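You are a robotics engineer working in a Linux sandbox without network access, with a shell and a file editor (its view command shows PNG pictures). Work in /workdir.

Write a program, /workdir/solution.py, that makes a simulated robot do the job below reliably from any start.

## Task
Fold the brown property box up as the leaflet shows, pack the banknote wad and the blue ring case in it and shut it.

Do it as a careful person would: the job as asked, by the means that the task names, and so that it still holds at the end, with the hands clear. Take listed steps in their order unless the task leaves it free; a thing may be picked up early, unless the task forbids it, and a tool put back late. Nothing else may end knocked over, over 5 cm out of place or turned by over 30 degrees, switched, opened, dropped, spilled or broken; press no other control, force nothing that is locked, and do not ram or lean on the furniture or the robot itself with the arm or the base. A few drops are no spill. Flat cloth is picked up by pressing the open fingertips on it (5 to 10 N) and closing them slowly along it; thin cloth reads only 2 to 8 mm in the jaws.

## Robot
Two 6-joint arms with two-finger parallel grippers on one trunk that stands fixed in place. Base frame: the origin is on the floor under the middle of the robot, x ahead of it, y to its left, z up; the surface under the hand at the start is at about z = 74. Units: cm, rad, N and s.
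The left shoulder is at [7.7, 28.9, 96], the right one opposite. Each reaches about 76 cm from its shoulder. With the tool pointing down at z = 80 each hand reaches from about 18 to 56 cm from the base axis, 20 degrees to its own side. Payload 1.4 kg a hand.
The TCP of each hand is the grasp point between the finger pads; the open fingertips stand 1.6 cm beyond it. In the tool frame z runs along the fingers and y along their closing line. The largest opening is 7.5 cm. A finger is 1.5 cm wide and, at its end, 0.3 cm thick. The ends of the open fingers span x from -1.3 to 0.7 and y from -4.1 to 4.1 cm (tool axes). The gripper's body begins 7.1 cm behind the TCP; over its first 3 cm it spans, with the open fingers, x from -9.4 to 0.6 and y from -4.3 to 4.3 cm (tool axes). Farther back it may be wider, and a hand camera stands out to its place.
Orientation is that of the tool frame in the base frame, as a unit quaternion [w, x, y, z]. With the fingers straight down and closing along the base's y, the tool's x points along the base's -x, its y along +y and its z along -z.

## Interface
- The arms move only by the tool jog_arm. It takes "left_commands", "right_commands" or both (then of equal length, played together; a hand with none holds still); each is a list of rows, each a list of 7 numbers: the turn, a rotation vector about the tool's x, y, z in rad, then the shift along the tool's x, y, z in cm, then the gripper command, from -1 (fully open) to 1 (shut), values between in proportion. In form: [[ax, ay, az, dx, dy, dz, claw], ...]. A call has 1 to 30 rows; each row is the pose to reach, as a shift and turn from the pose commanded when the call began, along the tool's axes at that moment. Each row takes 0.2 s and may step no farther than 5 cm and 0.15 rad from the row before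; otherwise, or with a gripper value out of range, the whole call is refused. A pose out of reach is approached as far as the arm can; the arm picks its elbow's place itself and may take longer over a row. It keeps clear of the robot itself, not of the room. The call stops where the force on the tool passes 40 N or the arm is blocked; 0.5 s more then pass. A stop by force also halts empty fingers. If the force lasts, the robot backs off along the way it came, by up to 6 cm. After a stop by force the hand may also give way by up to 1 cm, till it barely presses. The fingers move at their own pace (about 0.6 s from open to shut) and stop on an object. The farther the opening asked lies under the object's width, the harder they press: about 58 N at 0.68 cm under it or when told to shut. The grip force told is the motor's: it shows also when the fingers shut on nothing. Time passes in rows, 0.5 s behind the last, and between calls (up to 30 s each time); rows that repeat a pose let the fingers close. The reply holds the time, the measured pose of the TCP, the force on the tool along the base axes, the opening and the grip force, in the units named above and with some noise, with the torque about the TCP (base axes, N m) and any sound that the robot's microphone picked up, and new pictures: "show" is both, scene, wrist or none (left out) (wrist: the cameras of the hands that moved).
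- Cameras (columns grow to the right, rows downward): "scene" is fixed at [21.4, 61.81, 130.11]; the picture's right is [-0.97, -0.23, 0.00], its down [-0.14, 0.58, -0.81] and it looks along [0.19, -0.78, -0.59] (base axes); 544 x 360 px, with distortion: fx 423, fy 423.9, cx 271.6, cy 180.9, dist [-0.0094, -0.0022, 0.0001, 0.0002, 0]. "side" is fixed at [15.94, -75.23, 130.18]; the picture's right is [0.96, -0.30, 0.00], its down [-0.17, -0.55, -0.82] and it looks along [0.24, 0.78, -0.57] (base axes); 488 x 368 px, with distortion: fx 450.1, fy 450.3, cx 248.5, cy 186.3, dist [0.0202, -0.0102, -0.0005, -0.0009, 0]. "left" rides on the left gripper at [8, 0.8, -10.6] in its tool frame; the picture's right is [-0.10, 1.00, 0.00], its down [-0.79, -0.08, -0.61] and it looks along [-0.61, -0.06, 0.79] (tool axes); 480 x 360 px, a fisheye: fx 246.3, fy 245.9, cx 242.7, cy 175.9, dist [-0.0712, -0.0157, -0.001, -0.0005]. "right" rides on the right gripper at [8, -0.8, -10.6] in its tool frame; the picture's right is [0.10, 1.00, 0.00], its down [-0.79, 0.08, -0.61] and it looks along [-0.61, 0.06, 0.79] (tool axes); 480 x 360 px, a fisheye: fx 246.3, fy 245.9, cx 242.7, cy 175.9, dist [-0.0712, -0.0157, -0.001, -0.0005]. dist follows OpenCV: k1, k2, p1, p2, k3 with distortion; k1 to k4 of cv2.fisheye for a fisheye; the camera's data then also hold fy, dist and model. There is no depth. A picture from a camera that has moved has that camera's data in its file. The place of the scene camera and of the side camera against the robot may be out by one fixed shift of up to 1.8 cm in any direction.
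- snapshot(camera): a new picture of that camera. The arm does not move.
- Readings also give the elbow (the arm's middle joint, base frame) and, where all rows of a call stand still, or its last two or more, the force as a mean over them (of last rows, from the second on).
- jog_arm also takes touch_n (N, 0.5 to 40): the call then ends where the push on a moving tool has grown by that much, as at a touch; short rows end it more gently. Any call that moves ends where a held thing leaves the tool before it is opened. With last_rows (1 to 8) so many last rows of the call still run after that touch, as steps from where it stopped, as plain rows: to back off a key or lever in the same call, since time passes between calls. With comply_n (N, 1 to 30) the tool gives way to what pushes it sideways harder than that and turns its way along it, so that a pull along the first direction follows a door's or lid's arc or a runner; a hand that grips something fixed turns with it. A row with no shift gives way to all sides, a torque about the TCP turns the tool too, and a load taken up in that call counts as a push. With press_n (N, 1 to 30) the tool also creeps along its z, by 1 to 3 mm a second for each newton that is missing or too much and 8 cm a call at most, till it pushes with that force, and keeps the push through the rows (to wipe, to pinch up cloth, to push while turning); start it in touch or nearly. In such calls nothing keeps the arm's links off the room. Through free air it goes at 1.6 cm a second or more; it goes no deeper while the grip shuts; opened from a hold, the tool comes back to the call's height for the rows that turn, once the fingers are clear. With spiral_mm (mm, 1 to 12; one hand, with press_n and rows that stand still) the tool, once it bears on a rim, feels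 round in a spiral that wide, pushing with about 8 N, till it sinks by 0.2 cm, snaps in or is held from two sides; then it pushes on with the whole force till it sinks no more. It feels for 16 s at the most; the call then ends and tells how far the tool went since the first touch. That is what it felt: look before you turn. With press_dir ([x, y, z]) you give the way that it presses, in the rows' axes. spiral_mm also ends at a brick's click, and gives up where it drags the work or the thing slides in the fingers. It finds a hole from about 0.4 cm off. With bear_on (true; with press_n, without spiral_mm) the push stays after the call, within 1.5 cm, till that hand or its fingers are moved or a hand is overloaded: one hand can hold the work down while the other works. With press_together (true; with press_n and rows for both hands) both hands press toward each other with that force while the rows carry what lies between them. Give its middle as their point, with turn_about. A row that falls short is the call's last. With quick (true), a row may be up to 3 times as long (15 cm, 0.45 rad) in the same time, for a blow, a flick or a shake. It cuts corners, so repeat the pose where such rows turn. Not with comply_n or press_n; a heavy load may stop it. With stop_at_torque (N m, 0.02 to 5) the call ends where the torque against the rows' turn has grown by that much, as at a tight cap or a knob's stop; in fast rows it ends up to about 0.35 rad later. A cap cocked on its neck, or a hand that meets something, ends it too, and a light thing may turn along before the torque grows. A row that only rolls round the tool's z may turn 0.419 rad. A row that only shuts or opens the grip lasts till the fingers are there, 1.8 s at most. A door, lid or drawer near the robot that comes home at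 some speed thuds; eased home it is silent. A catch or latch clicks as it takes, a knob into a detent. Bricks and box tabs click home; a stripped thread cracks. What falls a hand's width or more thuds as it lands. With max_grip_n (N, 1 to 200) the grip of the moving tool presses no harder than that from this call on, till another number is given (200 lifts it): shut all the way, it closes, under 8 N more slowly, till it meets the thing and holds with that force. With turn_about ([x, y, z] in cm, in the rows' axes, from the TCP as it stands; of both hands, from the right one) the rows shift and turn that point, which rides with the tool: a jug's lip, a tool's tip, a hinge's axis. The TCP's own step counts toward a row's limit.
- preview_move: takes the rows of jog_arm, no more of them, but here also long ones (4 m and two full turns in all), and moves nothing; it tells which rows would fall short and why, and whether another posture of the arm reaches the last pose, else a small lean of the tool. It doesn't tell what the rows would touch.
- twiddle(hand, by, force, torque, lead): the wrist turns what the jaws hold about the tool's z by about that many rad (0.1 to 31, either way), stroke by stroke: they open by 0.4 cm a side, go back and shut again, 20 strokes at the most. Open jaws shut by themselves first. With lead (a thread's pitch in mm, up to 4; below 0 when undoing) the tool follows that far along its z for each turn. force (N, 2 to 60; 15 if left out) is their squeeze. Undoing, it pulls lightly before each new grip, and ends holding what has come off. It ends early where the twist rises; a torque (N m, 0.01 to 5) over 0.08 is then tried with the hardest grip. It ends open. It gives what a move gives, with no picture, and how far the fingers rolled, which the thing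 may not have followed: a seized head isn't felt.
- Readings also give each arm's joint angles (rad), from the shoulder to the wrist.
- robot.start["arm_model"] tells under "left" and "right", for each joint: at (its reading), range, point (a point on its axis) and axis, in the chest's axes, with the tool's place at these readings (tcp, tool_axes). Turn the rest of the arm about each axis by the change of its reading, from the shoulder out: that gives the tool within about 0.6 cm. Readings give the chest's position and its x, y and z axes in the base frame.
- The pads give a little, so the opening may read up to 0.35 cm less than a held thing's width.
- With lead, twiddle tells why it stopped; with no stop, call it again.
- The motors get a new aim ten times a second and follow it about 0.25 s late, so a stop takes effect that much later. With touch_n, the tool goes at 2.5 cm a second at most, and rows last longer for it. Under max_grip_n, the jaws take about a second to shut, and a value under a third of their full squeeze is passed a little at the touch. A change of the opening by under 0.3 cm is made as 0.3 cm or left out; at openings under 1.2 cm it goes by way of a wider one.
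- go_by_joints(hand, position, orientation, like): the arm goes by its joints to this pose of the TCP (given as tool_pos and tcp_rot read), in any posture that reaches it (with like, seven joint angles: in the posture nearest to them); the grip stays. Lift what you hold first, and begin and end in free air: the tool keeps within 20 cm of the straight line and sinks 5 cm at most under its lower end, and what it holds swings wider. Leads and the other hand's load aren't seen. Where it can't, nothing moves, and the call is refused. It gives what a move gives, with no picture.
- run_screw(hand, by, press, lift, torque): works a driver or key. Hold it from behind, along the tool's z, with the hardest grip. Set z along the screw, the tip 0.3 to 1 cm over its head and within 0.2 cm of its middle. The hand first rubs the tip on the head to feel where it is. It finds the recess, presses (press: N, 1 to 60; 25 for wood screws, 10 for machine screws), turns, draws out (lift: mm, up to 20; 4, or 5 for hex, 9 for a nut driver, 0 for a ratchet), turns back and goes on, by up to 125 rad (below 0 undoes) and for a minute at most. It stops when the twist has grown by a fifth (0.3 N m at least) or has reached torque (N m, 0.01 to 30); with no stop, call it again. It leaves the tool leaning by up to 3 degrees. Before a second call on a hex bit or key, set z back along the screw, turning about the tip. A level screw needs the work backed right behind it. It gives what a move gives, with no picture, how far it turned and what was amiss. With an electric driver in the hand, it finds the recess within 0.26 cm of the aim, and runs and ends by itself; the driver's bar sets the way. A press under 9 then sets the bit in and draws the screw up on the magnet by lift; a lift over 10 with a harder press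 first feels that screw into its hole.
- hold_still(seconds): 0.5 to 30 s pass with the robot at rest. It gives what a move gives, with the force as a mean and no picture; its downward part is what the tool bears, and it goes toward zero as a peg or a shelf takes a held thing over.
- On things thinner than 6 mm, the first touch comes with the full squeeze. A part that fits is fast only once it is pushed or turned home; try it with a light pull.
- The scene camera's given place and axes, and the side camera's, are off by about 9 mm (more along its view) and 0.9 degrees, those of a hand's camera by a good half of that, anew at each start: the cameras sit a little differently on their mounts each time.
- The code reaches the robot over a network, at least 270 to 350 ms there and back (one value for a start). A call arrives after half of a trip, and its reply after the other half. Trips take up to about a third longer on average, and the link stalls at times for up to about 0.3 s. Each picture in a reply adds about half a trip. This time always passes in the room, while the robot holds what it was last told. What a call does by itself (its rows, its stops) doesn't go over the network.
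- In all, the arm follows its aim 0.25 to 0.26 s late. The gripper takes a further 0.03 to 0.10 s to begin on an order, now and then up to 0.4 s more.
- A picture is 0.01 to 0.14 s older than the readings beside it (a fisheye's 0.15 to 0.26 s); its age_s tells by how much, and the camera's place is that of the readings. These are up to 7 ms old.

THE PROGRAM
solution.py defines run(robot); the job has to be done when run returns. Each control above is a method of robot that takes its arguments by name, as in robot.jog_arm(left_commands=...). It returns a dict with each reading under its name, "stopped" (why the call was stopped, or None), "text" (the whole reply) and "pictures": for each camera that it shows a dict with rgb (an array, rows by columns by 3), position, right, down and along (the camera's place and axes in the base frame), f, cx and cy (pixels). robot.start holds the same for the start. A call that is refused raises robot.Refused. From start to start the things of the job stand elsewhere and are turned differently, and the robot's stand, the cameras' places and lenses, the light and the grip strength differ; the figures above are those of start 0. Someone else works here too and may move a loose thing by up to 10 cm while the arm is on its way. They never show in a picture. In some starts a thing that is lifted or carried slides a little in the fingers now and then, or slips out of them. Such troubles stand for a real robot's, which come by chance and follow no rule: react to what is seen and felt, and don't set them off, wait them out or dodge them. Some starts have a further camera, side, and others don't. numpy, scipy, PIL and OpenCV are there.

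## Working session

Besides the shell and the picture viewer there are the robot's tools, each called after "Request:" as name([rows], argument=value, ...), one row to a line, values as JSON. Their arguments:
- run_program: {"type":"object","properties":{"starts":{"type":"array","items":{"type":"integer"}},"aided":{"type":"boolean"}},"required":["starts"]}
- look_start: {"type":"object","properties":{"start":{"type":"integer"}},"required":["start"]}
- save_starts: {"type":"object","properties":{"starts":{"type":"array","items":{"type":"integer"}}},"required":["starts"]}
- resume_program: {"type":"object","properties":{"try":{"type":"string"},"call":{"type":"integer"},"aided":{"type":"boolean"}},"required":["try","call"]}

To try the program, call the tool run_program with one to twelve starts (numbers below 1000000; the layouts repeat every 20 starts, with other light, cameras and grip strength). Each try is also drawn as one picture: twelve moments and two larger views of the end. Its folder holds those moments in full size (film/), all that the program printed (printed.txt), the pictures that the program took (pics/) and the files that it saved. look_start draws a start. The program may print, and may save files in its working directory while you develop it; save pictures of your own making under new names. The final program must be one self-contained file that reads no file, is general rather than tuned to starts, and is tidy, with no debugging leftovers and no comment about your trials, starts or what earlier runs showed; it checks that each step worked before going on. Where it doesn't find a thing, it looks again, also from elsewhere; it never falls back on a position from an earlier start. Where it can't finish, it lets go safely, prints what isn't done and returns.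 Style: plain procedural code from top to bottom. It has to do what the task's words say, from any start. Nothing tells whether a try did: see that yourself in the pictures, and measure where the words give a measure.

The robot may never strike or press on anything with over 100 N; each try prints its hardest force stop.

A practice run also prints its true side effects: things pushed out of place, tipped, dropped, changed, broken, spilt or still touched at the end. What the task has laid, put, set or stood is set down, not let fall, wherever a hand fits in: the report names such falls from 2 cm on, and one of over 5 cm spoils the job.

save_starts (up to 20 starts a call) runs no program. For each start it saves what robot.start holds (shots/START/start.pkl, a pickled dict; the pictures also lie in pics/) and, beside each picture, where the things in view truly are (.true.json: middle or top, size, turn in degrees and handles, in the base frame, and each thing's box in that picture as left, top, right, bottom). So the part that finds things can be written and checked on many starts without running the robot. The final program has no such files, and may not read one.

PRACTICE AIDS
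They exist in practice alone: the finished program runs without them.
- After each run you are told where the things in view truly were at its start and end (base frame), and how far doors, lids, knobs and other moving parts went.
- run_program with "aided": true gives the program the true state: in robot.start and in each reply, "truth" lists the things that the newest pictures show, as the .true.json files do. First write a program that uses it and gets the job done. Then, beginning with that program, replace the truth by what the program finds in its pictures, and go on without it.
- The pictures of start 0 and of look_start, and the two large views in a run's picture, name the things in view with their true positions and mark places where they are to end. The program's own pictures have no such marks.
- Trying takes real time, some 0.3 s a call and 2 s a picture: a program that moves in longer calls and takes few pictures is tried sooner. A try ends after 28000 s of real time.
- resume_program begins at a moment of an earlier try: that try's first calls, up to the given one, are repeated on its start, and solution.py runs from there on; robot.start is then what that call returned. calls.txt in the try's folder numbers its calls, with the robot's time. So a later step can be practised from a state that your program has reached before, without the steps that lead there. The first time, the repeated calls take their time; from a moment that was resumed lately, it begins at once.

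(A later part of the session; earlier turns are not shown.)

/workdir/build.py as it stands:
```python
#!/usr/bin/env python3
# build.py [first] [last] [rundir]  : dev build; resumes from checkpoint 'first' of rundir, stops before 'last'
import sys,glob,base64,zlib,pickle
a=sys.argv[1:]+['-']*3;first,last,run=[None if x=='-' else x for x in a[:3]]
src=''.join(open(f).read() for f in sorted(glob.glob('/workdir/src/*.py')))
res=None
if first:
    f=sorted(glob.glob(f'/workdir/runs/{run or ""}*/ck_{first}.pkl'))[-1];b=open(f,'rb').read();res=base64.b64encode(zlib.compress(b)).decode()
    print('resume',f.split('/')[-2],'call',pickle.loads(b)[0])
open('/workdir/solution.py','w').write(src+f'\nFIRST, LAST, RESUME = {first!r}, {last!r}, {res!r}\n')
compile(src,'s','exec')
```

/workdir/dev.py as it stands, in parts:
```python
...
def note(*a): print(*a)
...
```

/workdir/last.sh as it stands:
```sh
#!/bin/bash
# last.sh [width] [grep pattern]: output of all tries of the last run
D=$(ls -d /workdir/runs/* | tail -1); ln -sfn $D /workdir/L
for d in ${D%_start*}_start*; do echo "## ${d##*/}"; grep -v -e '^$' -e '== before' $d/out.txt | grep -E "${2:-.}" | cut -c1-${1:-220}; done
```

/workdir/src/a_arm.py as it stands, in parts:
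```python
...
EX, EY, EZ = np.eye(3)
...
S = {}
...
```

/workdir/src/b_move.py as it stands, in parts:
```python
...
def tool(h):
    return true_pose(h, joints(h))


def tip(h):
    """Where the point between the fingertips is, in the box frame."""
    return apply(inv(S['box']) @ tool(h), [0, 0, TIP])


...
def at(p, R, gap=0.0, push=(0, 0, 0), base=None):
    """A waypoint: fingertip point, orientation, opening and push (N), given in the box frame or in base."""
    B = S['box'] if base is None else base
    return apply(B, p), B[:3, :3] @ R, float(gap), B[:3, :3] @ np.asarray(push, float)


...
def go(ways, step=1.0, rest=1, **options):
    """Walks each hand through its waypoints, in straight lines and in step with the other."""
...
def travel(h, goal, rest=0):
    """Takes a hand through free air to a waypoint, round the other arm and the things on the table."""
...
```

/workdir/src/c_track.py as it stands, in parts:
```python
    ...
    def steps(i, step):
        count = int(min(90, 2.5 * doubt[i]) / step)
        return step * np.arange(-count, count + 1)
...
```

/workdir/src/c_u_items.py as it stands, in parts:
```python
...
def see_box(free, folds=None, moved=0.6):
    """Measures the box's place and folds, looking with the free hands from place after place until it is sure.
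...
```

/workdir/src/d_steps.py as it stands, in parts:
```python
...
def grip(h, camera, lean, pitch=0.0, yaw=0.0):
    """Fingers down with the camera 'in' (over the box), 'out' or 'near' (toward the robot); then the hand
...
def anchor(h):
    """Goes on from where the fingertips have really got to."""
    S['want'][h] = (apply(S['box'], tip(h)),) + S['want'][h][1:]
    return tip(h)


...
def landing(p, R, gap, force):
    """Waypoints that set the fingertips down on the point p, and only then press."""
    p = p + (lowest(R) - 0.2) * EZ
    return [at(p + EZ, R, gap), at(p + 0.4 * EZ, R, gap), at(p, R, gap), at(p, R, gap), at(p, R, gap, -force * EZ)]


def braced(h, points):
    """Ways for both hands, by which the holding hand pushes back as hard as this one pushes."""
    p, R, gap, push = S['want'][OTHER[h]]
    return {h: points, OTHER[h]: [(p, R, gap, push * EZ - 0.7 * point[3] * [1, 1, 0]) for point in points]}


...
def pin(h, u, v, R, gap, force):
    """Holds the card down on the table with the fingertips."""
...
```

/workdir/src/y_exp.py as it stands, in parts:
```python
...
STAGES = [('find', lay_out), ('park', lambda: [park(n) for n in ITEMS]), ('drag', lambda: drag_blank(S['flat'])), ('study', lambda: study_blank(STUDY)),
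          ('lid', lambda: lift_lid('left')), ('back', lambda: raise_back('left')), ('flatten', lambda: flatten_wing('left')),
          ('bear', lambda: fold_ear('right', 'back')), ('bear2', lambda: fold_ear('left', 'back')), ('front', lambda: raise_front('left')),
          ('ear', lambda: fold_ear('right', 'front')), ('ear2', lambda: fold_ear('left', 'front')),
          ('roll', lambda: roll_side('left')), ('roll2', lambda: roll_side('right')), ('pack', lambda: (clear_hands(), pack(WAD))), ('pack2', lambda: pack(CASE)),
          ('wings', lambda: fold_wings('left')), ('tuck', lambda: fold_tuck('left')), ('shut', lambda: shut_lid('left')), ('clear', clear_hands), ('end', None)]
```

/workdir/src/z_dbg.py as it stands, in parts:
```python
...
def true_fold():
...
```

```bash
cd /workdir && ./last.sh 190 | grep -v -e '\] f ' -e lags -e 'after [a-z0-9]* *$'
```

```text
## 065_start13
[10] blank 0.5 [ 31.5  -4.  -15. ]
[10] calibrate 8 0.32 [ 30.77  -3.11 -14.51] {'right': 2, 'left': 2}
[10] item banknote wad [45.  26.5] [44.32 26.68 91.12] 0.98 1.0 [-0.48 -1.12 -0.88]
[10] item ring case [ 43.  -29.5] [ 43.37 -29.71  -4.46] 0.89 1.0 [-0.53 -1.01  0.54]
[24] calibrate 14 0.53 [ 30.55  -3.02 -14.65] {'right': 2, 'left': 2}
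[24] places [32.  6.  0.] [36.  0.  0.] [38.  0.  0.]
[24] after find box [31.1, -2.1, 74.1] y-15 t0 
[26] item banknote wad [44.32 26.68 91.12] [44.19 26.86 91.56] 0.81 0.76 [-0.61 -0.94 -0.44]
[29] grip  | l tip [ 5.66 32.4   0.68] err [0.02 0.04 0.08] gap 0.0
[32] item banknote wad [44.19 26.86 91.56] [42.7  27.75 86.03] 0.51 0.0 [ 3.2  -4.65 -4.97]
[36] item banknote wad [ 29. -24.] [ 27.98 -21.93 -81.25] 0.63 1.0 [-11.52 -54.33   7.75]
[37] >> ["right hand out of reach, approached as far as the arm can: row 7 (row 7: the arm would meet the robot's body; short by 0.7 cm and 0.017 rad)"]
play:318 < swing:362 < travel:449 < look_at_item:1211 < pick:1223 < park:1256 < <lambda>:1729 Failed('a move was cut short')
[37] cpu 10.36
## 065_start2
[10] blank 0.59 [ 43. -12. -25.]
[10] calibrate 12 0.47 [ 42.46 -11.8  -24.81] {'right': 2, 'left': 2}
[10] item banknote wad [58.5 12.5] [58.18 12.53 -9.28] 0.98 1.0 [ 0.08 -0.67  0.72]
[10] item ring case [ 55.5 -44. ] [ 55.95 -44.65 -20.51] 0.97 0.88 [ 0.05 -0.45 -1.51]
[20] calibrate 16 0.56 [ 42.49 -11.83 -24.86] {'right': 2, 'left': 2}
[20] places [36.  0.  0.] [36.  0.  0.] [38.  0.  0.]
[20] after find box [42.1, -11.2, 74.1] y-25 t0 
[22] item banknote wad [58.18 12.53 -9.28] [ 58.32  12.6  -10.27] 0.86 0.8 [ 0.22 -0.6  -0.27]
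[25] grip  | l tip [ 4.25 28.87  0.73] err [0.16 0.05 0.13] gap 6.55
[32] item banknote wad [ 45.   39.5 -45. ] [ 44.98  39.49 -45.61] 0.79 0.64 [ 0.38 -0.51 -1.61]
[45] calibrate 18 0.58 [36.43 -0.1  -7.1 ] {'right': 2, 'left': 2}
[54] calibrate 20 0.57 [36.14  0.12 -1.67] {'right': 2, 'left': 2}
[63] study failed left [ 6. 10.  7.]
[84] calibrate 33 1.04 [36.04  0.21 -1.73] {'right': 2, 'left': 2}
[92] see q0.88  err [ 0.01 -0.01  0.34] 
[98] pry [-0.17  0.24  0.08] [-0.09 -3.51  2.84] [-0.06  0.3   0.61] box [35.7, 0.8, 74.1] y-1 t0 
[105] pry [-0.05  0.16  0.13] [-0.05 -3.59  2.9 ] [-0.07  0.36  1.21] 
[112] pry [-0.19  0.19  0.03] [ 0.07 -3.3   2.91] [-0.1  -0.3   0.21] 
[119] pry [-0.24  0.19  0.08] [-0.11 -3.59  2.8 ] [-0.02  0.32  0.96] 
[126] pry [0.12 0.17 0.07] [-0.07 -3.48  2.87] [-0.42  0.43  1.41] 
[133] pry [-0.01  0.13  0.16] [-0.13 -3.56  2.78] [-0.02  0.3   1.  ] 
[140] pry [-0.06  0.24  0.1 ] [-0.01 -3.43  2.83] [-0.05  0.02  0.54] 
[147] pry [-0.07  0.23  0.03] [-0.05 -3.51  2.91] [-0.36  0.46  1.45] box [35.7, 0.8, 74.1] y-2 t0 
[154] pry [-0.13  0.21  0.06] [-0.05 -3.58  2.91] [0.21 0.05 0.38] 
[161] pry [-0.16  0.18  0.03] [ 0.03 -3.36  2.95] [ 0.04 -0.18  0.39] 
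[167] see q0.90 LW=3~2 err [-0.    0.05  0.48] 
expect:1179 < pry_wing:1417 < lift_lid:1431 < <lambda>:1730 Failed('the left wing crease stands at 3 degrees')
[167] cpu 24.82
```

```bash
cd /workdir
cat > src/y_trial.py <<'E'
def trace(tag, Rf, N, steps, gap=0, off=np.zeros(3), edge=np.array([15.7, 12, 0]), name='left wing', stop=9):
    """Rf(lean); steps: (lean, z, lift force); off: contact point in the tool frame relative to the tip"""
    h, inward = 'left', -EY
    R = Rf(steps[0][0]); outside = edge - 1.1 * inward - R @ off * [1, 1, 0]
    travel(h, at(outside + 2.5 * EZ, R, gap))
    go({h: landing(outside - (R @ off * EZ if gap else 0), R, gap, 3)})
    p = anchor(h); z0 = (p + R @ off)[2]
    go({h: [at(p, R, gap, -EZ), at(p + 0.8 * inward, R, gap, 2 * inward - EZ)]}, step=0.3)
    for push in (3, N):
        go(braced(h, [at(anchor(h), R, gap, push * inward - 2 * EZ)]))
    c = anchor(h) + R @ off
    out = f'{tag} z0 {z0:.2f}:'
    for lean, z, lift in steps:
        R = Rf(lean)
        go({h: [at(c + z * EZ - R @ off, R, gap, N * inward + lift * EZ)]}, step=0.4)
        Q = S['box'][:3, :3].T @ tool(h)[:3, :3]; e = tip(h) + Q @ off - edge; a = true_fold().get(name, -1)
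        out += f' {np.degrees(np.arctan2(-Q[1, 2], -Q[2, 2])):.0f}/{100 * e[1]:.0f}/{100 * (e[2] - z0):.0f}={a:.1f}'
        if a > stop or e[1] < -0.8: break
    note(out, 'OK' if a > stop else 'x')
    if a > stop:
        R = Rf(steps[0][0])
        go({h: [at(c - R @ off, R, gap, 3 * inward - EZ)]}, step=0.4)
    go(braced(h, [at(tip(h), R, gap), at(edge - 2 * inward + 2.5 * EZ - R @ off, R, gap)]))
    if true_fold().get(name, 0) > 0.3:
        R = grip(h, 'near', 0, 20); p = edge + inward
        go({h: [at(p + 2.5 * EZ, R)] + landing(p, R, 0, 8) + [at(p, R), at(p + 2.5 * EZ, R)]}); note('  flat', true_fold().get(name))


def trials():
    h = 'left'
    pin('right', 14.5, 5, grip('right', 'out', 40, 10), 6, 16)
    see_box([h])
    near = lambda pitch: lambda lean: grip(h, 'near', lean, pitch)
    up = lambda lean, l0=None: [(lean if l0 is None else l0, 0, -2)] + [(lean, z, f) for z, f in ((0, -2), (0, -1), (0.05, -.3), (.15, 0), (.25, .2), (.4, .4), (.6, .6), (.8, .8), (1.1, 1))]
    side = np.array([0, -0.28, 0])
    trace('A', near(20), 6, [(-3, 0, -2), (2, 0.05, -1.3), (5, .07, -.9), (8, 0.1, -0.5), (9, .25, -.3), (10, .4, -.1), (12, .7, .3), (14, 1, .7)], off=side)
    trace('B p20 l3', near(20), 6, up(3, -3), off=side)
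    trace('B p0 l3', near(0), 6, up(3, -3), off=side)
    trace('B p0 l9', near(0), 6, up(9, -3), off=side)
    trace('B p0 l3 N10', near(0), 10, up(3, -3), off=side)
    trace('B p0 l9 N3', near(0), 3, up(9, -3), off=side)
    for lean in (-6, -1):
        trace(f'E l{lean}', lambda lean: grip(h, 'in', lean, 0), 6, up(lean, -6), off=np.array([0.6, 0, 0]))
    for lean in (3, 8):
        trace(f'F l{lean}', near(0), 6, up(lean), gap=7, off=np.array([0, 3.5, 0]))


STAGES[4:4] = [('lid', trials), ('end', None)]
E
./build.py lid end 065_start2
```

```text
resume 065_start2 call 84
```

Request:
resume_program(try="065_start2", call=84, aided=true)

```text
start 2: the program ran to its end; ended at 250 s after 37 calls; force stops 0; side effects: property box lid is still touched; picture: runs/066_start2/film.png
truly, at the start (base frame, cm): brown property box middle [42.1, -11.2, 74.1], turned -115.0 degrees; banknote wad middle [58.1, 13.2, 74.9], turned 170.0 degrees; brown property box inside top [42.5, -11.4, 74.2], turned -115.0 degrees; blue ring case middle [55.9, -44.2, 75.2], turned 71.0 degrees; brown property box right inner wall middle [35.2, -26.2, 74.1], turned to -0.0 degrees (shut 90.0, open 0.0); brown property box right wall top middle [36.3, -23.8, 74.1], turned to -0.0 degrees (shut 90.0, open 0.0); brown property box right outer wall middle [37.5, -21.3, 74.1], turned to -0.0 degrees (shut 90.0, open 0.0); brown property box right front ear middle [31.2, -17.7, 74.1], turned to -0.0 degrees (shut 90.0, open 0.0); brown property box right back ear middle [44.3, -23.7, 74.1], turned to 0.0 degrees (shut 90.0, open 0.0)
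truly, at the end (base frame, cm): brown property box middle [35.7, 0.8, 74.1], turned -92.0 degrees; banknote wad middle [44.6, 40.0, 74.9], turned 136.0 degrees; brown property box inside top [36.1, 0.8, 74.2], turned -92.0 degrees; blue ring case middle [55.9, -44.2, 75.2], turned 71.0 degrees; brown property box left lid wing middle [50.7, 10.0, 74.1], turned to 0.0 degrees (shut 90.0, open 0.0); brown property box right lid wing middle [50.2, -9.2, 74.1], turned to 0.2 degrees (shut 90.0, open 0.0); brown property box lid middle [50.3, 0.4, 74.1], turned to 0.1 degrees (shut 90.0, open 0.0); brown property box right back ear middle [42.6, -9.8, 74.1], turned to 0.1 degrees (shut 90.0, open 0.0); brown property box left back ear middle [43.1, 11.0, 74.1], turned to 0.0 degrees (shut 90.0, open 0.0); brown property box back wall middle [43.0, 0.6, 74.1], turned to -0.0 degrees (shut 90.0, open 0.0); brown property box tuck flap middle [57.2, 0.2, 74.1], turned to 0.0 degrees (shut 90.0, open 0.0); brown property box right outer wall middle [35.4, -10.3, 74.1], turned to 0.0 degrees (shut 90.0, open 0.0); brown property box left outer wall middle [36.0, 11.9, 74.1], turned to -0.0 degrees (shut 90.0, open 0.0); brown property box left wall top middle [36.1, 14.6, 74.1], turned to 0.1 degrees (shut 90.0, open 0.0); brown property box right wall top middle [35.3, -13.0, 74.1], turned to 0.1 degrees (shut 90.0, open 0.0); brown property box left inner wall middle [36.1, 17.3, 74.1], turned to -0.0 degrees (shut 90.0, open 0.0)
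truly, parts that move: brown property box right inner wall turns from 90 (shut) to 0 (open) degrees: -0 at the start, -0 to -0 on the way, -0 at the end; brown property box right wall top turns from 90 (shut) to 0 (open) degrees: -0 at the start, -0 to 0.1 on the way, 0.1 at the end; brown property box right outer wall turns from 90 (shut) to 0 (open) degrees: -0 at the start, -0 to -0 on the way, 0 at the end; brown property box right front ear turns from 90 (shut) to 0 (open) degrees: -0 at the start, -0 to -0 on the way, 0 at the end; brown property box right back ear turns from 90 (shut) to 0 (open) degrees: 0 at the start, 0 to 0.1 on the way, 0.1 at the end; brown property box front wall turns from 90 (shut) to 0 (open) degrees: 0 at the start, 0 to 0 on the way, 0 at the end; brown property box back wall turns from 90 (shut) to 0 (open) degrees: -0 at the start, -0 to -0 on the way, -0 at the end; brown property box left front ear turns from 90 (shut) to 0 (open) degrees: -0 at the start, -0 to -0 on the way, 0 at the end
```

```bash
cd /workdir && ./last.sh 250
```

```text
## 066_start2
[91] see q0.88  err [ 0.06 -0.05  0.18] 
[104] A z0 0.07: -3/-3/4=-0.0 2/-20/-1=-0.0 5/-24/5=0.1 8/-27/8=0.3 9/-17/12=0.9 10/-24/12=0.5 12/-20/41=5.5 14/-24/82=10.7 OK
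[119] B p20 l3 z0 0.11: -3/-7/-6=-0.0 3/-29/2=0.1 3/-24/3=0.1 3/-19/-9=0.1 3/-17/-6=1.1 3/-21/12=1.8 3/-27/13=2.6 9/-330/103=0.9 x
[121]   flat 0.0
swing:354 < travel:449 < trace:1739 < trials:1772 Failed('the left hand cannot reach [52. 13. 76.]')
[121] cpu 1.5
```

```bash
cd /workdir && ls && ls src && wc -l src/*.py
```

```text
L
_e.py
brief.sh
build.py
cam.py
dev.py
dry.py
dry_stubs.py
ed.py
last.sh
m.png
mont.py
old
pics
runs
shots
solution.py
src
start0
t.py
t2.py
tr.py
v
a_arm.py
b_move.py
c_see.py
c_track.py
c_u_items.py
d_steps.py
y_exp.py
y_trial.py
z_dbg.py
  188 src/a_arm.py
  268 src/b_move.py
  340 src/c_see.py
  162 src/c_track.py
  122 src/c_u_items.py
  641 src/d_steps.py
   13 src/y_exp.py
   48 src/y_trial.py
  140 src/z_dbg.py
 1922 total
```

```bash
cd /workdir && cat src/a_arm.py src/b_move.py
```

```text
"""Folds a roll-end mailer box, packs the banknote wad and the ring case in it and shuts it.

Lengths are in cm. The box frame has its origin under the middle of the box's floor, with u (x) toward
the lid, v (y) to the left and z up.
"""
import re
from itertools import product

import cv2
import numpy as np
from scipy.ndimage import distance_transform_edt, map_coordinates
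from scipy.optimize import least_squares
from scipy.spatial.distance import cdist
from scipy.spatial.transform import Rotation

EX, EY, EZ = np.eye(3)
HANDS = ('left', 'right')
SIDE = {'left': 1.0, 'right': -1.0}
OTHER = {'left': 'right', 'right': 'left'}
TABLE = 74.0

# All that is known of the robot and the box; filled in by begin().
S = {}


class Failed(Exception):
    """A step could not be done."""


# ---------------------------------------------------------------- geometry

def unit(v):
    v = np.asarray(v, float)
    return v / (np.linalg.norm(v, axis=-1, keepdims=True) + 1e-12)


def rot(v):
    return cv2.Rodrigues(np.asarray(v, float))[0]


def rotvec(R):
    return Rotation.from_matrix(R).as_rotvec()


def turn(axis, deg):
    return rot(np.asarray(axis, float) * np.radians(deg))


def frame(R=np.eye(3), p=(0, 0, 0)):
    T = np.eye(4)
    T[:3, :3] = R
    T[:3, 3] = p
    return T


def inv(T):
    return frame(T[:3, :3].T, -T[:3, :3].T @ T[:3, 3])


def apply(T, P):
    return np.asarray(P, float) @ T[:3, :3].T + T[:3, 3]


def hinge(point, axis, rad):
    R = rot(np.asarray(axis, float) * rad)
    return frame(R, np.asarray(point, float) - R @ np.asarray(point, float))


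def nudge(x):
    """A small motion given as three angles in degrees and a shift."""
    return frame(rot(np.radians(x[:3])), x[3:6])


def on_table(x, y, deg):
    return frame(turn(EZ, deg), [x, y, TABLE])


def place_of(T):
    return np.array([T[0, 3], T[1, 3], np.degrees(np.arctan2(T[1, 0], T[0, 0]))])


def corners(xs, ys, zs):
    return np.array([(x, y, z) for x in xs for y in ys for z in zs], float)


# ---------------------------------------------------------------- arms

LIVE = [0, 1, 3, 4, 5, 6]  # the joints that can move
TIP = 1.6  # from the TCP to the fingertips
OPEN = 7.5
# Sections of a finger: tool z, tool x of its flared edge, thickness.
FINGER = [(1.6, -0.5, 0.3), (0.3, -1.3, 0.52), (-1.5, -2.5, 0.95), (-4.5, -5.5, 2.15), (-6.3, -9.4, 2.35)]


# Balls round the left hand (tool frame and radius), by which the robot keeps it off itself.
BALLS = np.array([[8.76, 0.86, -11.8, 1.33], [4.51, 0.3, -13.75, 0.8], [-0.8, 3, -7.6, 1.1], [-0.8, -3, -7.6, 1.1],
                  [-8.7, 3.3, -7.8, 0.8], [-8.7, -3.3, -7.8, 0.8], [-4.06, 0, -13.1, 2.55], [-1.8, 0, -4.4, 1.9],
                  [-0.2, 0, -0.9, 0.9], [-4.46, 0, -17.3, 3.5]])
SHELF = np.array([[-20, -60, 79.8], [16.7, 60, 86.1]])  # the plate that carries the arms


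def load_arm(start, h):
    m = start['arm_model'][h]
    chest = np.array(start['chest position'])
    axes = Rotation.from_matrix(np.array(m['tool_axes']).T).as_matrix()
    return dict(at=np.array(m['at'])[LIVE], range=np.array(m['range'])[LIVE], axis=unit(m['axis'])[LIVE],
                point=np.array(m['point'])[LIVE] + chest, tool=frame(axes, np.array(m['tcp']) + chest))


def chain(h, q):
    """The TCP's pose, its Jacobian and a point on each joint's axis."""
    arm = S['arm'][h]
    T = np.eye(4)
    points, axes = np.empty((6, 3)), np.empty((6, 3))
    for i in range(6):
        points[i], axes[i] = apply(T, arm['point'][i]), T[:3, :3] @ arm['axis'][i]
        T = T @ hinge(arm['point'][i], arm['axis'][i], q[i] - arm['at'][i])
    T = T @ arm['tool']
    return T, np.vstack([np.cross(axes, T[:3, 3] - points).T, axes.T]), points


def fk(h, q):
    return chain(h, q)[0]


def ik(h, T, q=None):
    """Joint angles for a TCP pose, and whether they reach it."""
    arm = S['arm'][h]
    if q is None:
        wrist = apply(T, [-4.4, 0, -16.6]) - arm['point'][0]
        bearing = np.arctan2(wrist[1], wrist[0])
        local = rot(-bearing * EZ) @ T[:3, :3]
        n = np.cross(local[:, 2], EY)
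        roll = np.arctan2(local[:, 1] @ n, -local[:, 0] @ n)
        q = [-SIDE[h] * bearing, 0.8, 1.4, 0.7, 1.57, -SIDE[h] * roll]
    q = np.array(q, float)
    for _ in range(40):
        F, J, _ = chain(h, q)
        error = np.r_[T[:3, 3] - F[:3, 3], 20 * rotvec(T[:3, :3] @ F[:3, :3].T)]
        if np.linalg.norm(error) < 2e-3:
            return q, True
        J[3:] *= 20
        step = np.linalg.solve(J.T @ J + 0.05 * np.eye(6), J.T @ error)
        q += step * min(1.0, 0.4 / np.abs(step).max())
        q[2] = max(q[2], 0.02)
    return q, False


def hand_pieces(h, gap):
    """The hand as convex pieces in the tool frame: fingers, body, motor, camera."""
    pieces = []
    for s in (1, -1):
        cuts = [corners((x, 0.6), (s * gap / 2, s * (gap / 2 + t)), (z,)) for z, x, t in FINGER]
        pieces += [np.vstack(pair) for pair in zip(cuts, cuts[1:])]
    return pieces + [corners((-9.4, 0.6), (-4.5, 4.5), (-10.1, -6.3)), corners((-7.6, -1.2), (-3.2, 3.2), (-20, -10.1)),
                     corners((7, 10.5), SIDE[h] * 0.8 + np.array([-1.6, 1.6]), (-13.5, -10))]


def balls(h, q):
    """Centres and radii of balls round the hand (the first nine), the wrist and the forearm."""
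    T, J, P = chain(h, q)
    axis = J[3:, 4] * np.sign(J[3:, 4] @ (P[4] - P[3]))
    centres = np.vstack([apply(T, BALLS[:, :3] * [1, SIDE[h], 1]), P[4] + 3 * axis, P[4] - axis, P[3],
                         0.75 * P[3] + 0.25 * P[2], (P[3] + P[2]) / 2])
    return centres, np.r_[BALLS[:, 3], 3.7, 3.6, 5, 3.5, 3.5]


def off_block(P, low, high):
    """Distances of points from a block."""
    return np.linalg.norm(np.maximum(0, np.maximum(low - P, P - high)), axis=-1)


def off_hand(h, gap, P):
    """Distances of points (tool frame) from the hand."""
    zs, flares, thicknesses = np.array(FINGER[::-1]).T
    x, y, z = P[:, 0], np.abs(P[:, 1]) - gap / 2, np.clip(P[:, 2], zs[0], zs[-1])
    across = np.maximum(0.7 * (np.interp(z, zs, flares) - x), x - 0.6)
    through = np.maximum(-y, y - np.interp(z, zs, thicknesses))
    fingers = np.linalg.norm(np.maximum(0, [across, through, np.abs(P[:, 2] - z)]), axis=0)
    return np.min([fingers] + [off_block(P, piece.min(0), piece.max(0)) for piece in hand_pieces(h, gap)[-3:]], axis=0)


def hand_points(h, gap):
    """Points along the edges of the hand's pieces, in the tool frame."""
    return np.vstack([np.linspace(piece[i], piece[i + step], 2 + int(np.linalg.norm(piece[i + step] - piece[i]) / 2))
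                      for piece in hand_pieces(h, gap) for step in (1, 2, 4) for i in range(8) if not i & step])


# ---------------------------------------------------------------- motion

# Per joint: how far the motor and the link behind it give (rad per N m), and the lag from friction, sag and play (rad).
GIVE = 1 / np.array([80.0, 75.0, 80.0, 10.0, 11.0, 10.0])
FLEX = 1 / np.array([800.0, 800.0, 800.0, 110.0, 110.0, 110.0])
DRAG = np.array([4.0, 12.0, 8.0, 6.0, 8.0, 6.5]) / 1000
SAG = np.array([-0.5, 1.0, -4.5, 1.3, -1.3, -0.5]) / 1000
PLAY = np.array([2.5, 0, 0, 0, 0, 0]) / 1000
DETOURS = [(0, 0, 0), (0, 0, 5), (0, 7, 3), (-4, 3, 8), (0, 15, 6), (0, 8, 15)]


def read_pose(h):
    w, x, y, z = S['now'][h + '_tcp_rot']
    return frame(Rotation.from_quat([x, y, z, w]).as_matrix(), S['now'][h + '_tool_pos'])


def joints(h):
    """The joint angles as read, less the play and the flexing that the motors do not see."""
    return np.array(S['now'][h + '_joint angles'])[LIVE] - PLAY * S['way'][h] - FLEX * S['torque'][h]


def stand(h, error):
    """An arm's error is 6 joint offsets in degrees and a nudge of its foot; this is the nudge."""
    foot = S['arm'][h]['point'][0]
    return frame(p=foot) @ nudge(error[6:]) @ frame(p=-foot)


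def true_pose(h, q, error=None):
    error = (error or S['error'])[h]
    return stand(h, error) @ fk(h, q + np.radians(error[:6]))


def tool(h):
    return true_pose(h, joints(h))


def tip(h):
    """Where the point between the fingertips is, in the box frame."""
    return apply(inv(S['box']) @ tool(h), [0, 0, TIP])


def gap_of(h):
    return S['now'][h + '_finger_gap']


def aim(z, x):
    """The orientation with the fingers along z and the camera toward x."""
    z = unit(z)
    x = unit(np.asarray(x, float) - z * (z @ np.asarray(x, float)))
    return np.column_stack([x, np.cross(z, x), z])


def at(p, R, gap=0.0, push=(0, 0, 0), base=None):
    """A waypoint: fingertip point, orientation, opening and push (N), given in the box frame or in base."""
    B = S['box'] if base is None else base
    return apply(B, p), B[:3, :3] @ R, float(gap), B[:3, :3] @ np.asarray(push, float)


def tcp(point):
    p, R = point[:2]
    return frame(R, p - TIP * R[:, 2])


def waypoint(T, gap):
    return apply(T, [0, 0, TIP]), T[:3, :3], gap, np.zeros(3)


def posture(h, point, q=None):
    """The joint readings at a waypoint, and the least distance to a joint's end (negative: out of reach)."""
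    q, reached = ik(h, inv(stand(h, S['error'][h])) @ tcp(point), q)
    q = q - np.radians(S['error'][h][:6])
    low, high = S['arm'][h]['range'].T
    return q, np.minimum(q - low, high - q).min() if reached else -1.0


def reaches(h, point, room=0.04):
    return posture(h, point)[1] > room


def mix(a, b, s):
    return (a[0] + s * (b[0] - a[0]), a[1] @ rot(s * rotvec(a[1].T @ b[1])),
            a[2] + s * (b[2] - a[2]), a[3] + s * (b[3] - a[3]))


def resync(h, gap):
    S['cmd'][h] = read_pose(h)
    S['want'][h] = waypoint(tool(h), gap)


def commands(h, path):
    """The poses to command so that the soft, rubbing joints follow the path and push as it asks."""
    q, _ = posture(h, S['want'][h], joints(h))
    limits = S['arm'][h]['range']
    way = S['way'][h]
    plan = []
    for point in path:
        before, (q, room) = q, posture(h, point, q)
        if room < -0.1:
            raise Failed(f'the {h} hand cannot reach {np.round(point[0])}')
        way = np.clip(way + (q - before) / 0.002, -1, 1)
        torque = chain(h, q)[1].T @ np.r_[point[3], np.cross(TIP * point[1][:, 2], point[3])] / 100
        order = q + way * (DRAG + PLAY) + SAG + torque * (GIVE + FLEX)
        plan.append((fk(h, np.clip(order, limits[:, 0] + 0.01, limits[:, 1] - 0.01)), point[2], way, torque))
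    return plan


def play(paths, **options):
    """Moves the hands along paths of equal length."""
    plans = {h: commands(h, path) for h, path in paths.items()}
    slips = 0
    while any(plans.values()):
        plans = split_rows(plans)
        for h, plan in plans.items():
            moves = [(inv(S['cmd'][h]) @ T, gap) for T, gap, _, _ in plan[:30]]
            options[h + '_commands'] = [np.r_[rotvec(D[:3, :3]), D[:3, 3], np.clip(1 - 2 * gap / OPEN, -1, 1)].tolist()
                                        for D, gap in moves]
        S['now'] = S['robot'].jog_arm(**options)
        S['heard'] += S['now']['text']
        for h, plan in plans.items():
            S['cmd'][h], _, S['way'][h], S['torque'][h] = plan[:30][-1]
            S['want'][h] = paths[h][-1]
        if not S['now']['stopped'] and 'out of reach' not in S['now']['text']:
            plans = {h: plan[30:] for h, plan in plans.items()}
            continue
        S['adrift'] = set(HANDS)
        slips += 1
        if 'left the tool' not in S['now']['text'] or slips > 3:
            for h in HANDS:
                resync(h, S['want'][h][2])
            raise Failed('a move was cut short')
        # Card that springs out from between the fingers stops both hands; they take up their work again.
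        done = int(re.search(r'row (\d+)', S['now']['stopped'])[1]) - 1
        count = len(next(iter(plans.values()))) - done
        S['cmd'] = {h: read_pose(h) for h in HANDS}
        paths = {h: [S['want'][h]] for h in HANDS}
        plans = {h: plans[h][done:] if h in plans else commands(h, paths[h]) * count for h in HANDS}


def go(ways, step=1.0, rest=1, **options):
    """Walks each hand through its waypoints, in straight lines and in step with the other."""
    paths = {h: [] for h in ways}
    here = {h: S['want'][h] for h in ways}
    for points in zip(*ways.values()):
        goal = dict(zip(ways, points))
        rows = 1
        for h in ways:
            a, b = here[h], goal[h]
            rows = max(rows, np.linalg.norm(b[0] - a[0]) / step, abs(b[2] - a[2]) / (2 * step),
                       np.linalg.norm(rotvec(a[1].T @ b[1])) / min(0.1, 0.15 * step) + np.linalg.norm(b[3] - a[3]) / 4)
        rows = int(np.ceil(rows))
        for h in ways:
            paths[h] += [mix(here[h], goal[h], (i + 1) / rows) for i in range(rows)]
        here = goal
    return play({h: paths[h] + [here[h]] * rest for h in ways}, **options)


def swing(ways, rest=1, **options):
    """Takes each hand through free air to its waypoints, turning the joints evenly."""
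    paths = {}
    for h, points in ways.items():
        paths[h] = []
        q, _ = posture(h, S['want'][h], joints(h))
        for point in points:
            goal, room = posture(h, point)
            if room < -0.1:
                raise Failed(f'the {h} hand cannot reach {np.round(point[0])}')
            poses = [fk(h, q + s * (goal - q)) for s in np.linspace(0, 1, 7)]
            rate = max(max(np.linalg.norm(b[:3, 3] - a[:3, 3]) / 3.2, np.linalg.norm(rotvec(a[:3, :3].T @ b[:3, :3])) / 0.1)
                       for a, b in zip(poses, poses[1:]))
            for s in np.linspace(0, 1, int(6 * rate) + 2)[1:]:
                paths[h].append(waypoint(true_pose(h, q + s * (goal - q)), point[2]))
            q = goal
    count = max(map(len, paths.values())) + rest
    return play({h: path + path[-1:] * (count - len(path)) for h, path in paths.items()}, **options)


def home(h):
    return at([29, SIDE[h] * 31, TABLE + 15], aim(-EZ, [-0.7, SIDE[h], 0]), OPEN, base=np.eye(4))


def begin(robot):
    start = robot.start
    S.clear()
    S.update(robot=robot, now=start, heard='', cmd={}, want={}, adrift=set(), views=[], places=[], tips={}, bright={}, items={},
             hold=dict.fromkeys(HANDS),
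             arm={h: load_arm(start, h) for h in HANDS}, way={h: np.zeros(6) for h in HANDS},
             torque={h: np.zeros(6) for h in HANDS},
             error={h: np.zeros(12) for h in HANDS}, slip={name: np.zeros(6) for name in start['pictures']},
             fold={name: 0.0 for name in PANELS})
    S['mount'] = {h: inv(read_pose(h)) @ given_pose(start['pictures'][h]) for h in HANDS}
    for h in HANDS:
        resync(h, gap_of(h))


def split_rows(plans):
    """Puts rows in between wherever one would be longer than the robot allows."""
    rows = {h: [] for h in plans}
    here = dict(S['cmd'])
    for row in zip(*plans.values()):
        moves = [inv(here[h]) @ order[0] for h, order in zip(plans, row)]
        parts = 1 + int(max(max(np.linalg.norm(D[:3, 3]) / 4.8, np.linalg.norm(rotvec(D[:3, :3])) / 0.14) for D in moves))
        for h, order, D in zip(plans, row, moves):
            rows[h] += [(here[h] @ frame(rot(s * rotvec(D[:3, :3])), s * D[:3, 3]),) + order[1:]
                        for s in np.arange(1, parts + 1) / parts]
            here[h] = order[0]
    return rows


def felt(h):
    """The force (N, box frame) with which the fingertips push, from how far the joints lag their orders."""
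    read = np.array(S['now'][h + '_joint angles'])[LIVE]
    lag = ik(h, S['cmd'][h], read)[0] - ik(h, read_pose(h), read)[0] - SAG - S['way'][h] * DRAG
    T, J, _ = chain(h, read)
    arms = (J[:3] + np.cross(J[3:].T, TIP * T[:3, 2]).T).T / 100
    return S['box'][:3, :3].T @ np.linalg.lstsq(arms * (GIVE / DRAG)[:, None], lag / DRAG, rcond=None)[0]


def clearances(h, q, gap, things, other):
    """How far the hand and arm keep from the other arm, the robot's plate, the table and each cloud of points."""
    centres, radii = balls(h, q)
    T, pieces = true_pose(h, q), np.array(hand_pieces(h, gap))
    wrist = apply(stand(h, S['error'][h]), centres[9:])
    return np.array([(cdist(centres, other[0]) - radii[:, None] - other[1]).min(),
                     (off_block(centres, *SHELF) - radii).min(),
                     min(apply(T, pieces)[..., 2].min(), (wrist[:, 2] - radii[9:]).min()) - TABLE]
                    + [min(off_hand(h, gap, apply(inv(T), cloud)).min(), (cdist(cloud, wrist) - radii[9:]).min())
                       for cloud in things])


def in_the_way(h):
    """Clouds of points on a hand, the box and its surroundings, and balls round that hand's arm."""
    return [apply(tool(h), hand_points(h, gap_of(h))), obstacles(), surroundings()], balls(h, joints(h))


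def roomy(h, point):
    """Whether a hand reaches a waypoint and is clear there of the robot and the things round the box."""
    q, room = posture(h, point)
    return room > 0.04 and clearances(h, q, point[2], *in_the_way(OTHER[h]))[[0, 1, 3, 5]].min() > 1.5


def travel(h, goal, rest=0):
    """Takes a hand through free air to a waypoint, round the other arm and the things on the table."""
    here, (things, other) = S['want'][h], in_the_way(OTHER[h])
    ends = [clearances(h, posture(h, point)[0], point[2], things, other) for point in (here, goal)]
    need = np.minimum(np.minimum(*ends), 2.0) - 0.3
    routes = []
    for first, second in sorted(product(DETOURS, repeat=2), key=lambda pair: np.linalg.norm(pair, axis=1).sum()):
        route = [(p + np.multiply(shift, [1, SIDE[h], 1]), R, gap, np.zeros(3))
                 for (p, R, gap, _), shift in ((here, first), (goal, second)) if any(shift)] + [goal]
        if all(reaches(h, point, 0) for point in route[:-1]):
            stops = [np.r_[posture(h, point)[0], point[2]] for point in [here] + route]
            spare = min((clearances(h, q, b[6], things, other) - need).min()
                        for a, b in zip(stops, stops[1:]) for q in np.linspace(a[:6], b[:6], 3 + int(np.abs(b - a)[:6].max() / 0.1)))
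            routes.append((spare, route))
            if spare >= 0:
                break
    spare, route = max(routes, key=lambda option: option[0])
    if spare < 0: note('tight route', h, spare, need)
    if spare < -1.5:
        raise Failed(f'the {h} hand has no clear way')
    swing({h: route}, rest=rest)
    if h in S['adrift']:
        x, y, z, w = Rotation.from_matrix(S['cmd'][h][:3, :3]).as_quat().tolist()
        S['now'] = S['robot'].go_by_joints(hand=h, position=S['cmd'][h][:3, 3].tolist(), orientation=[w, x, y, z],
                                           like=list(S['now'][h + '_joint angles']))
        S['adrift'].remove(h)
```

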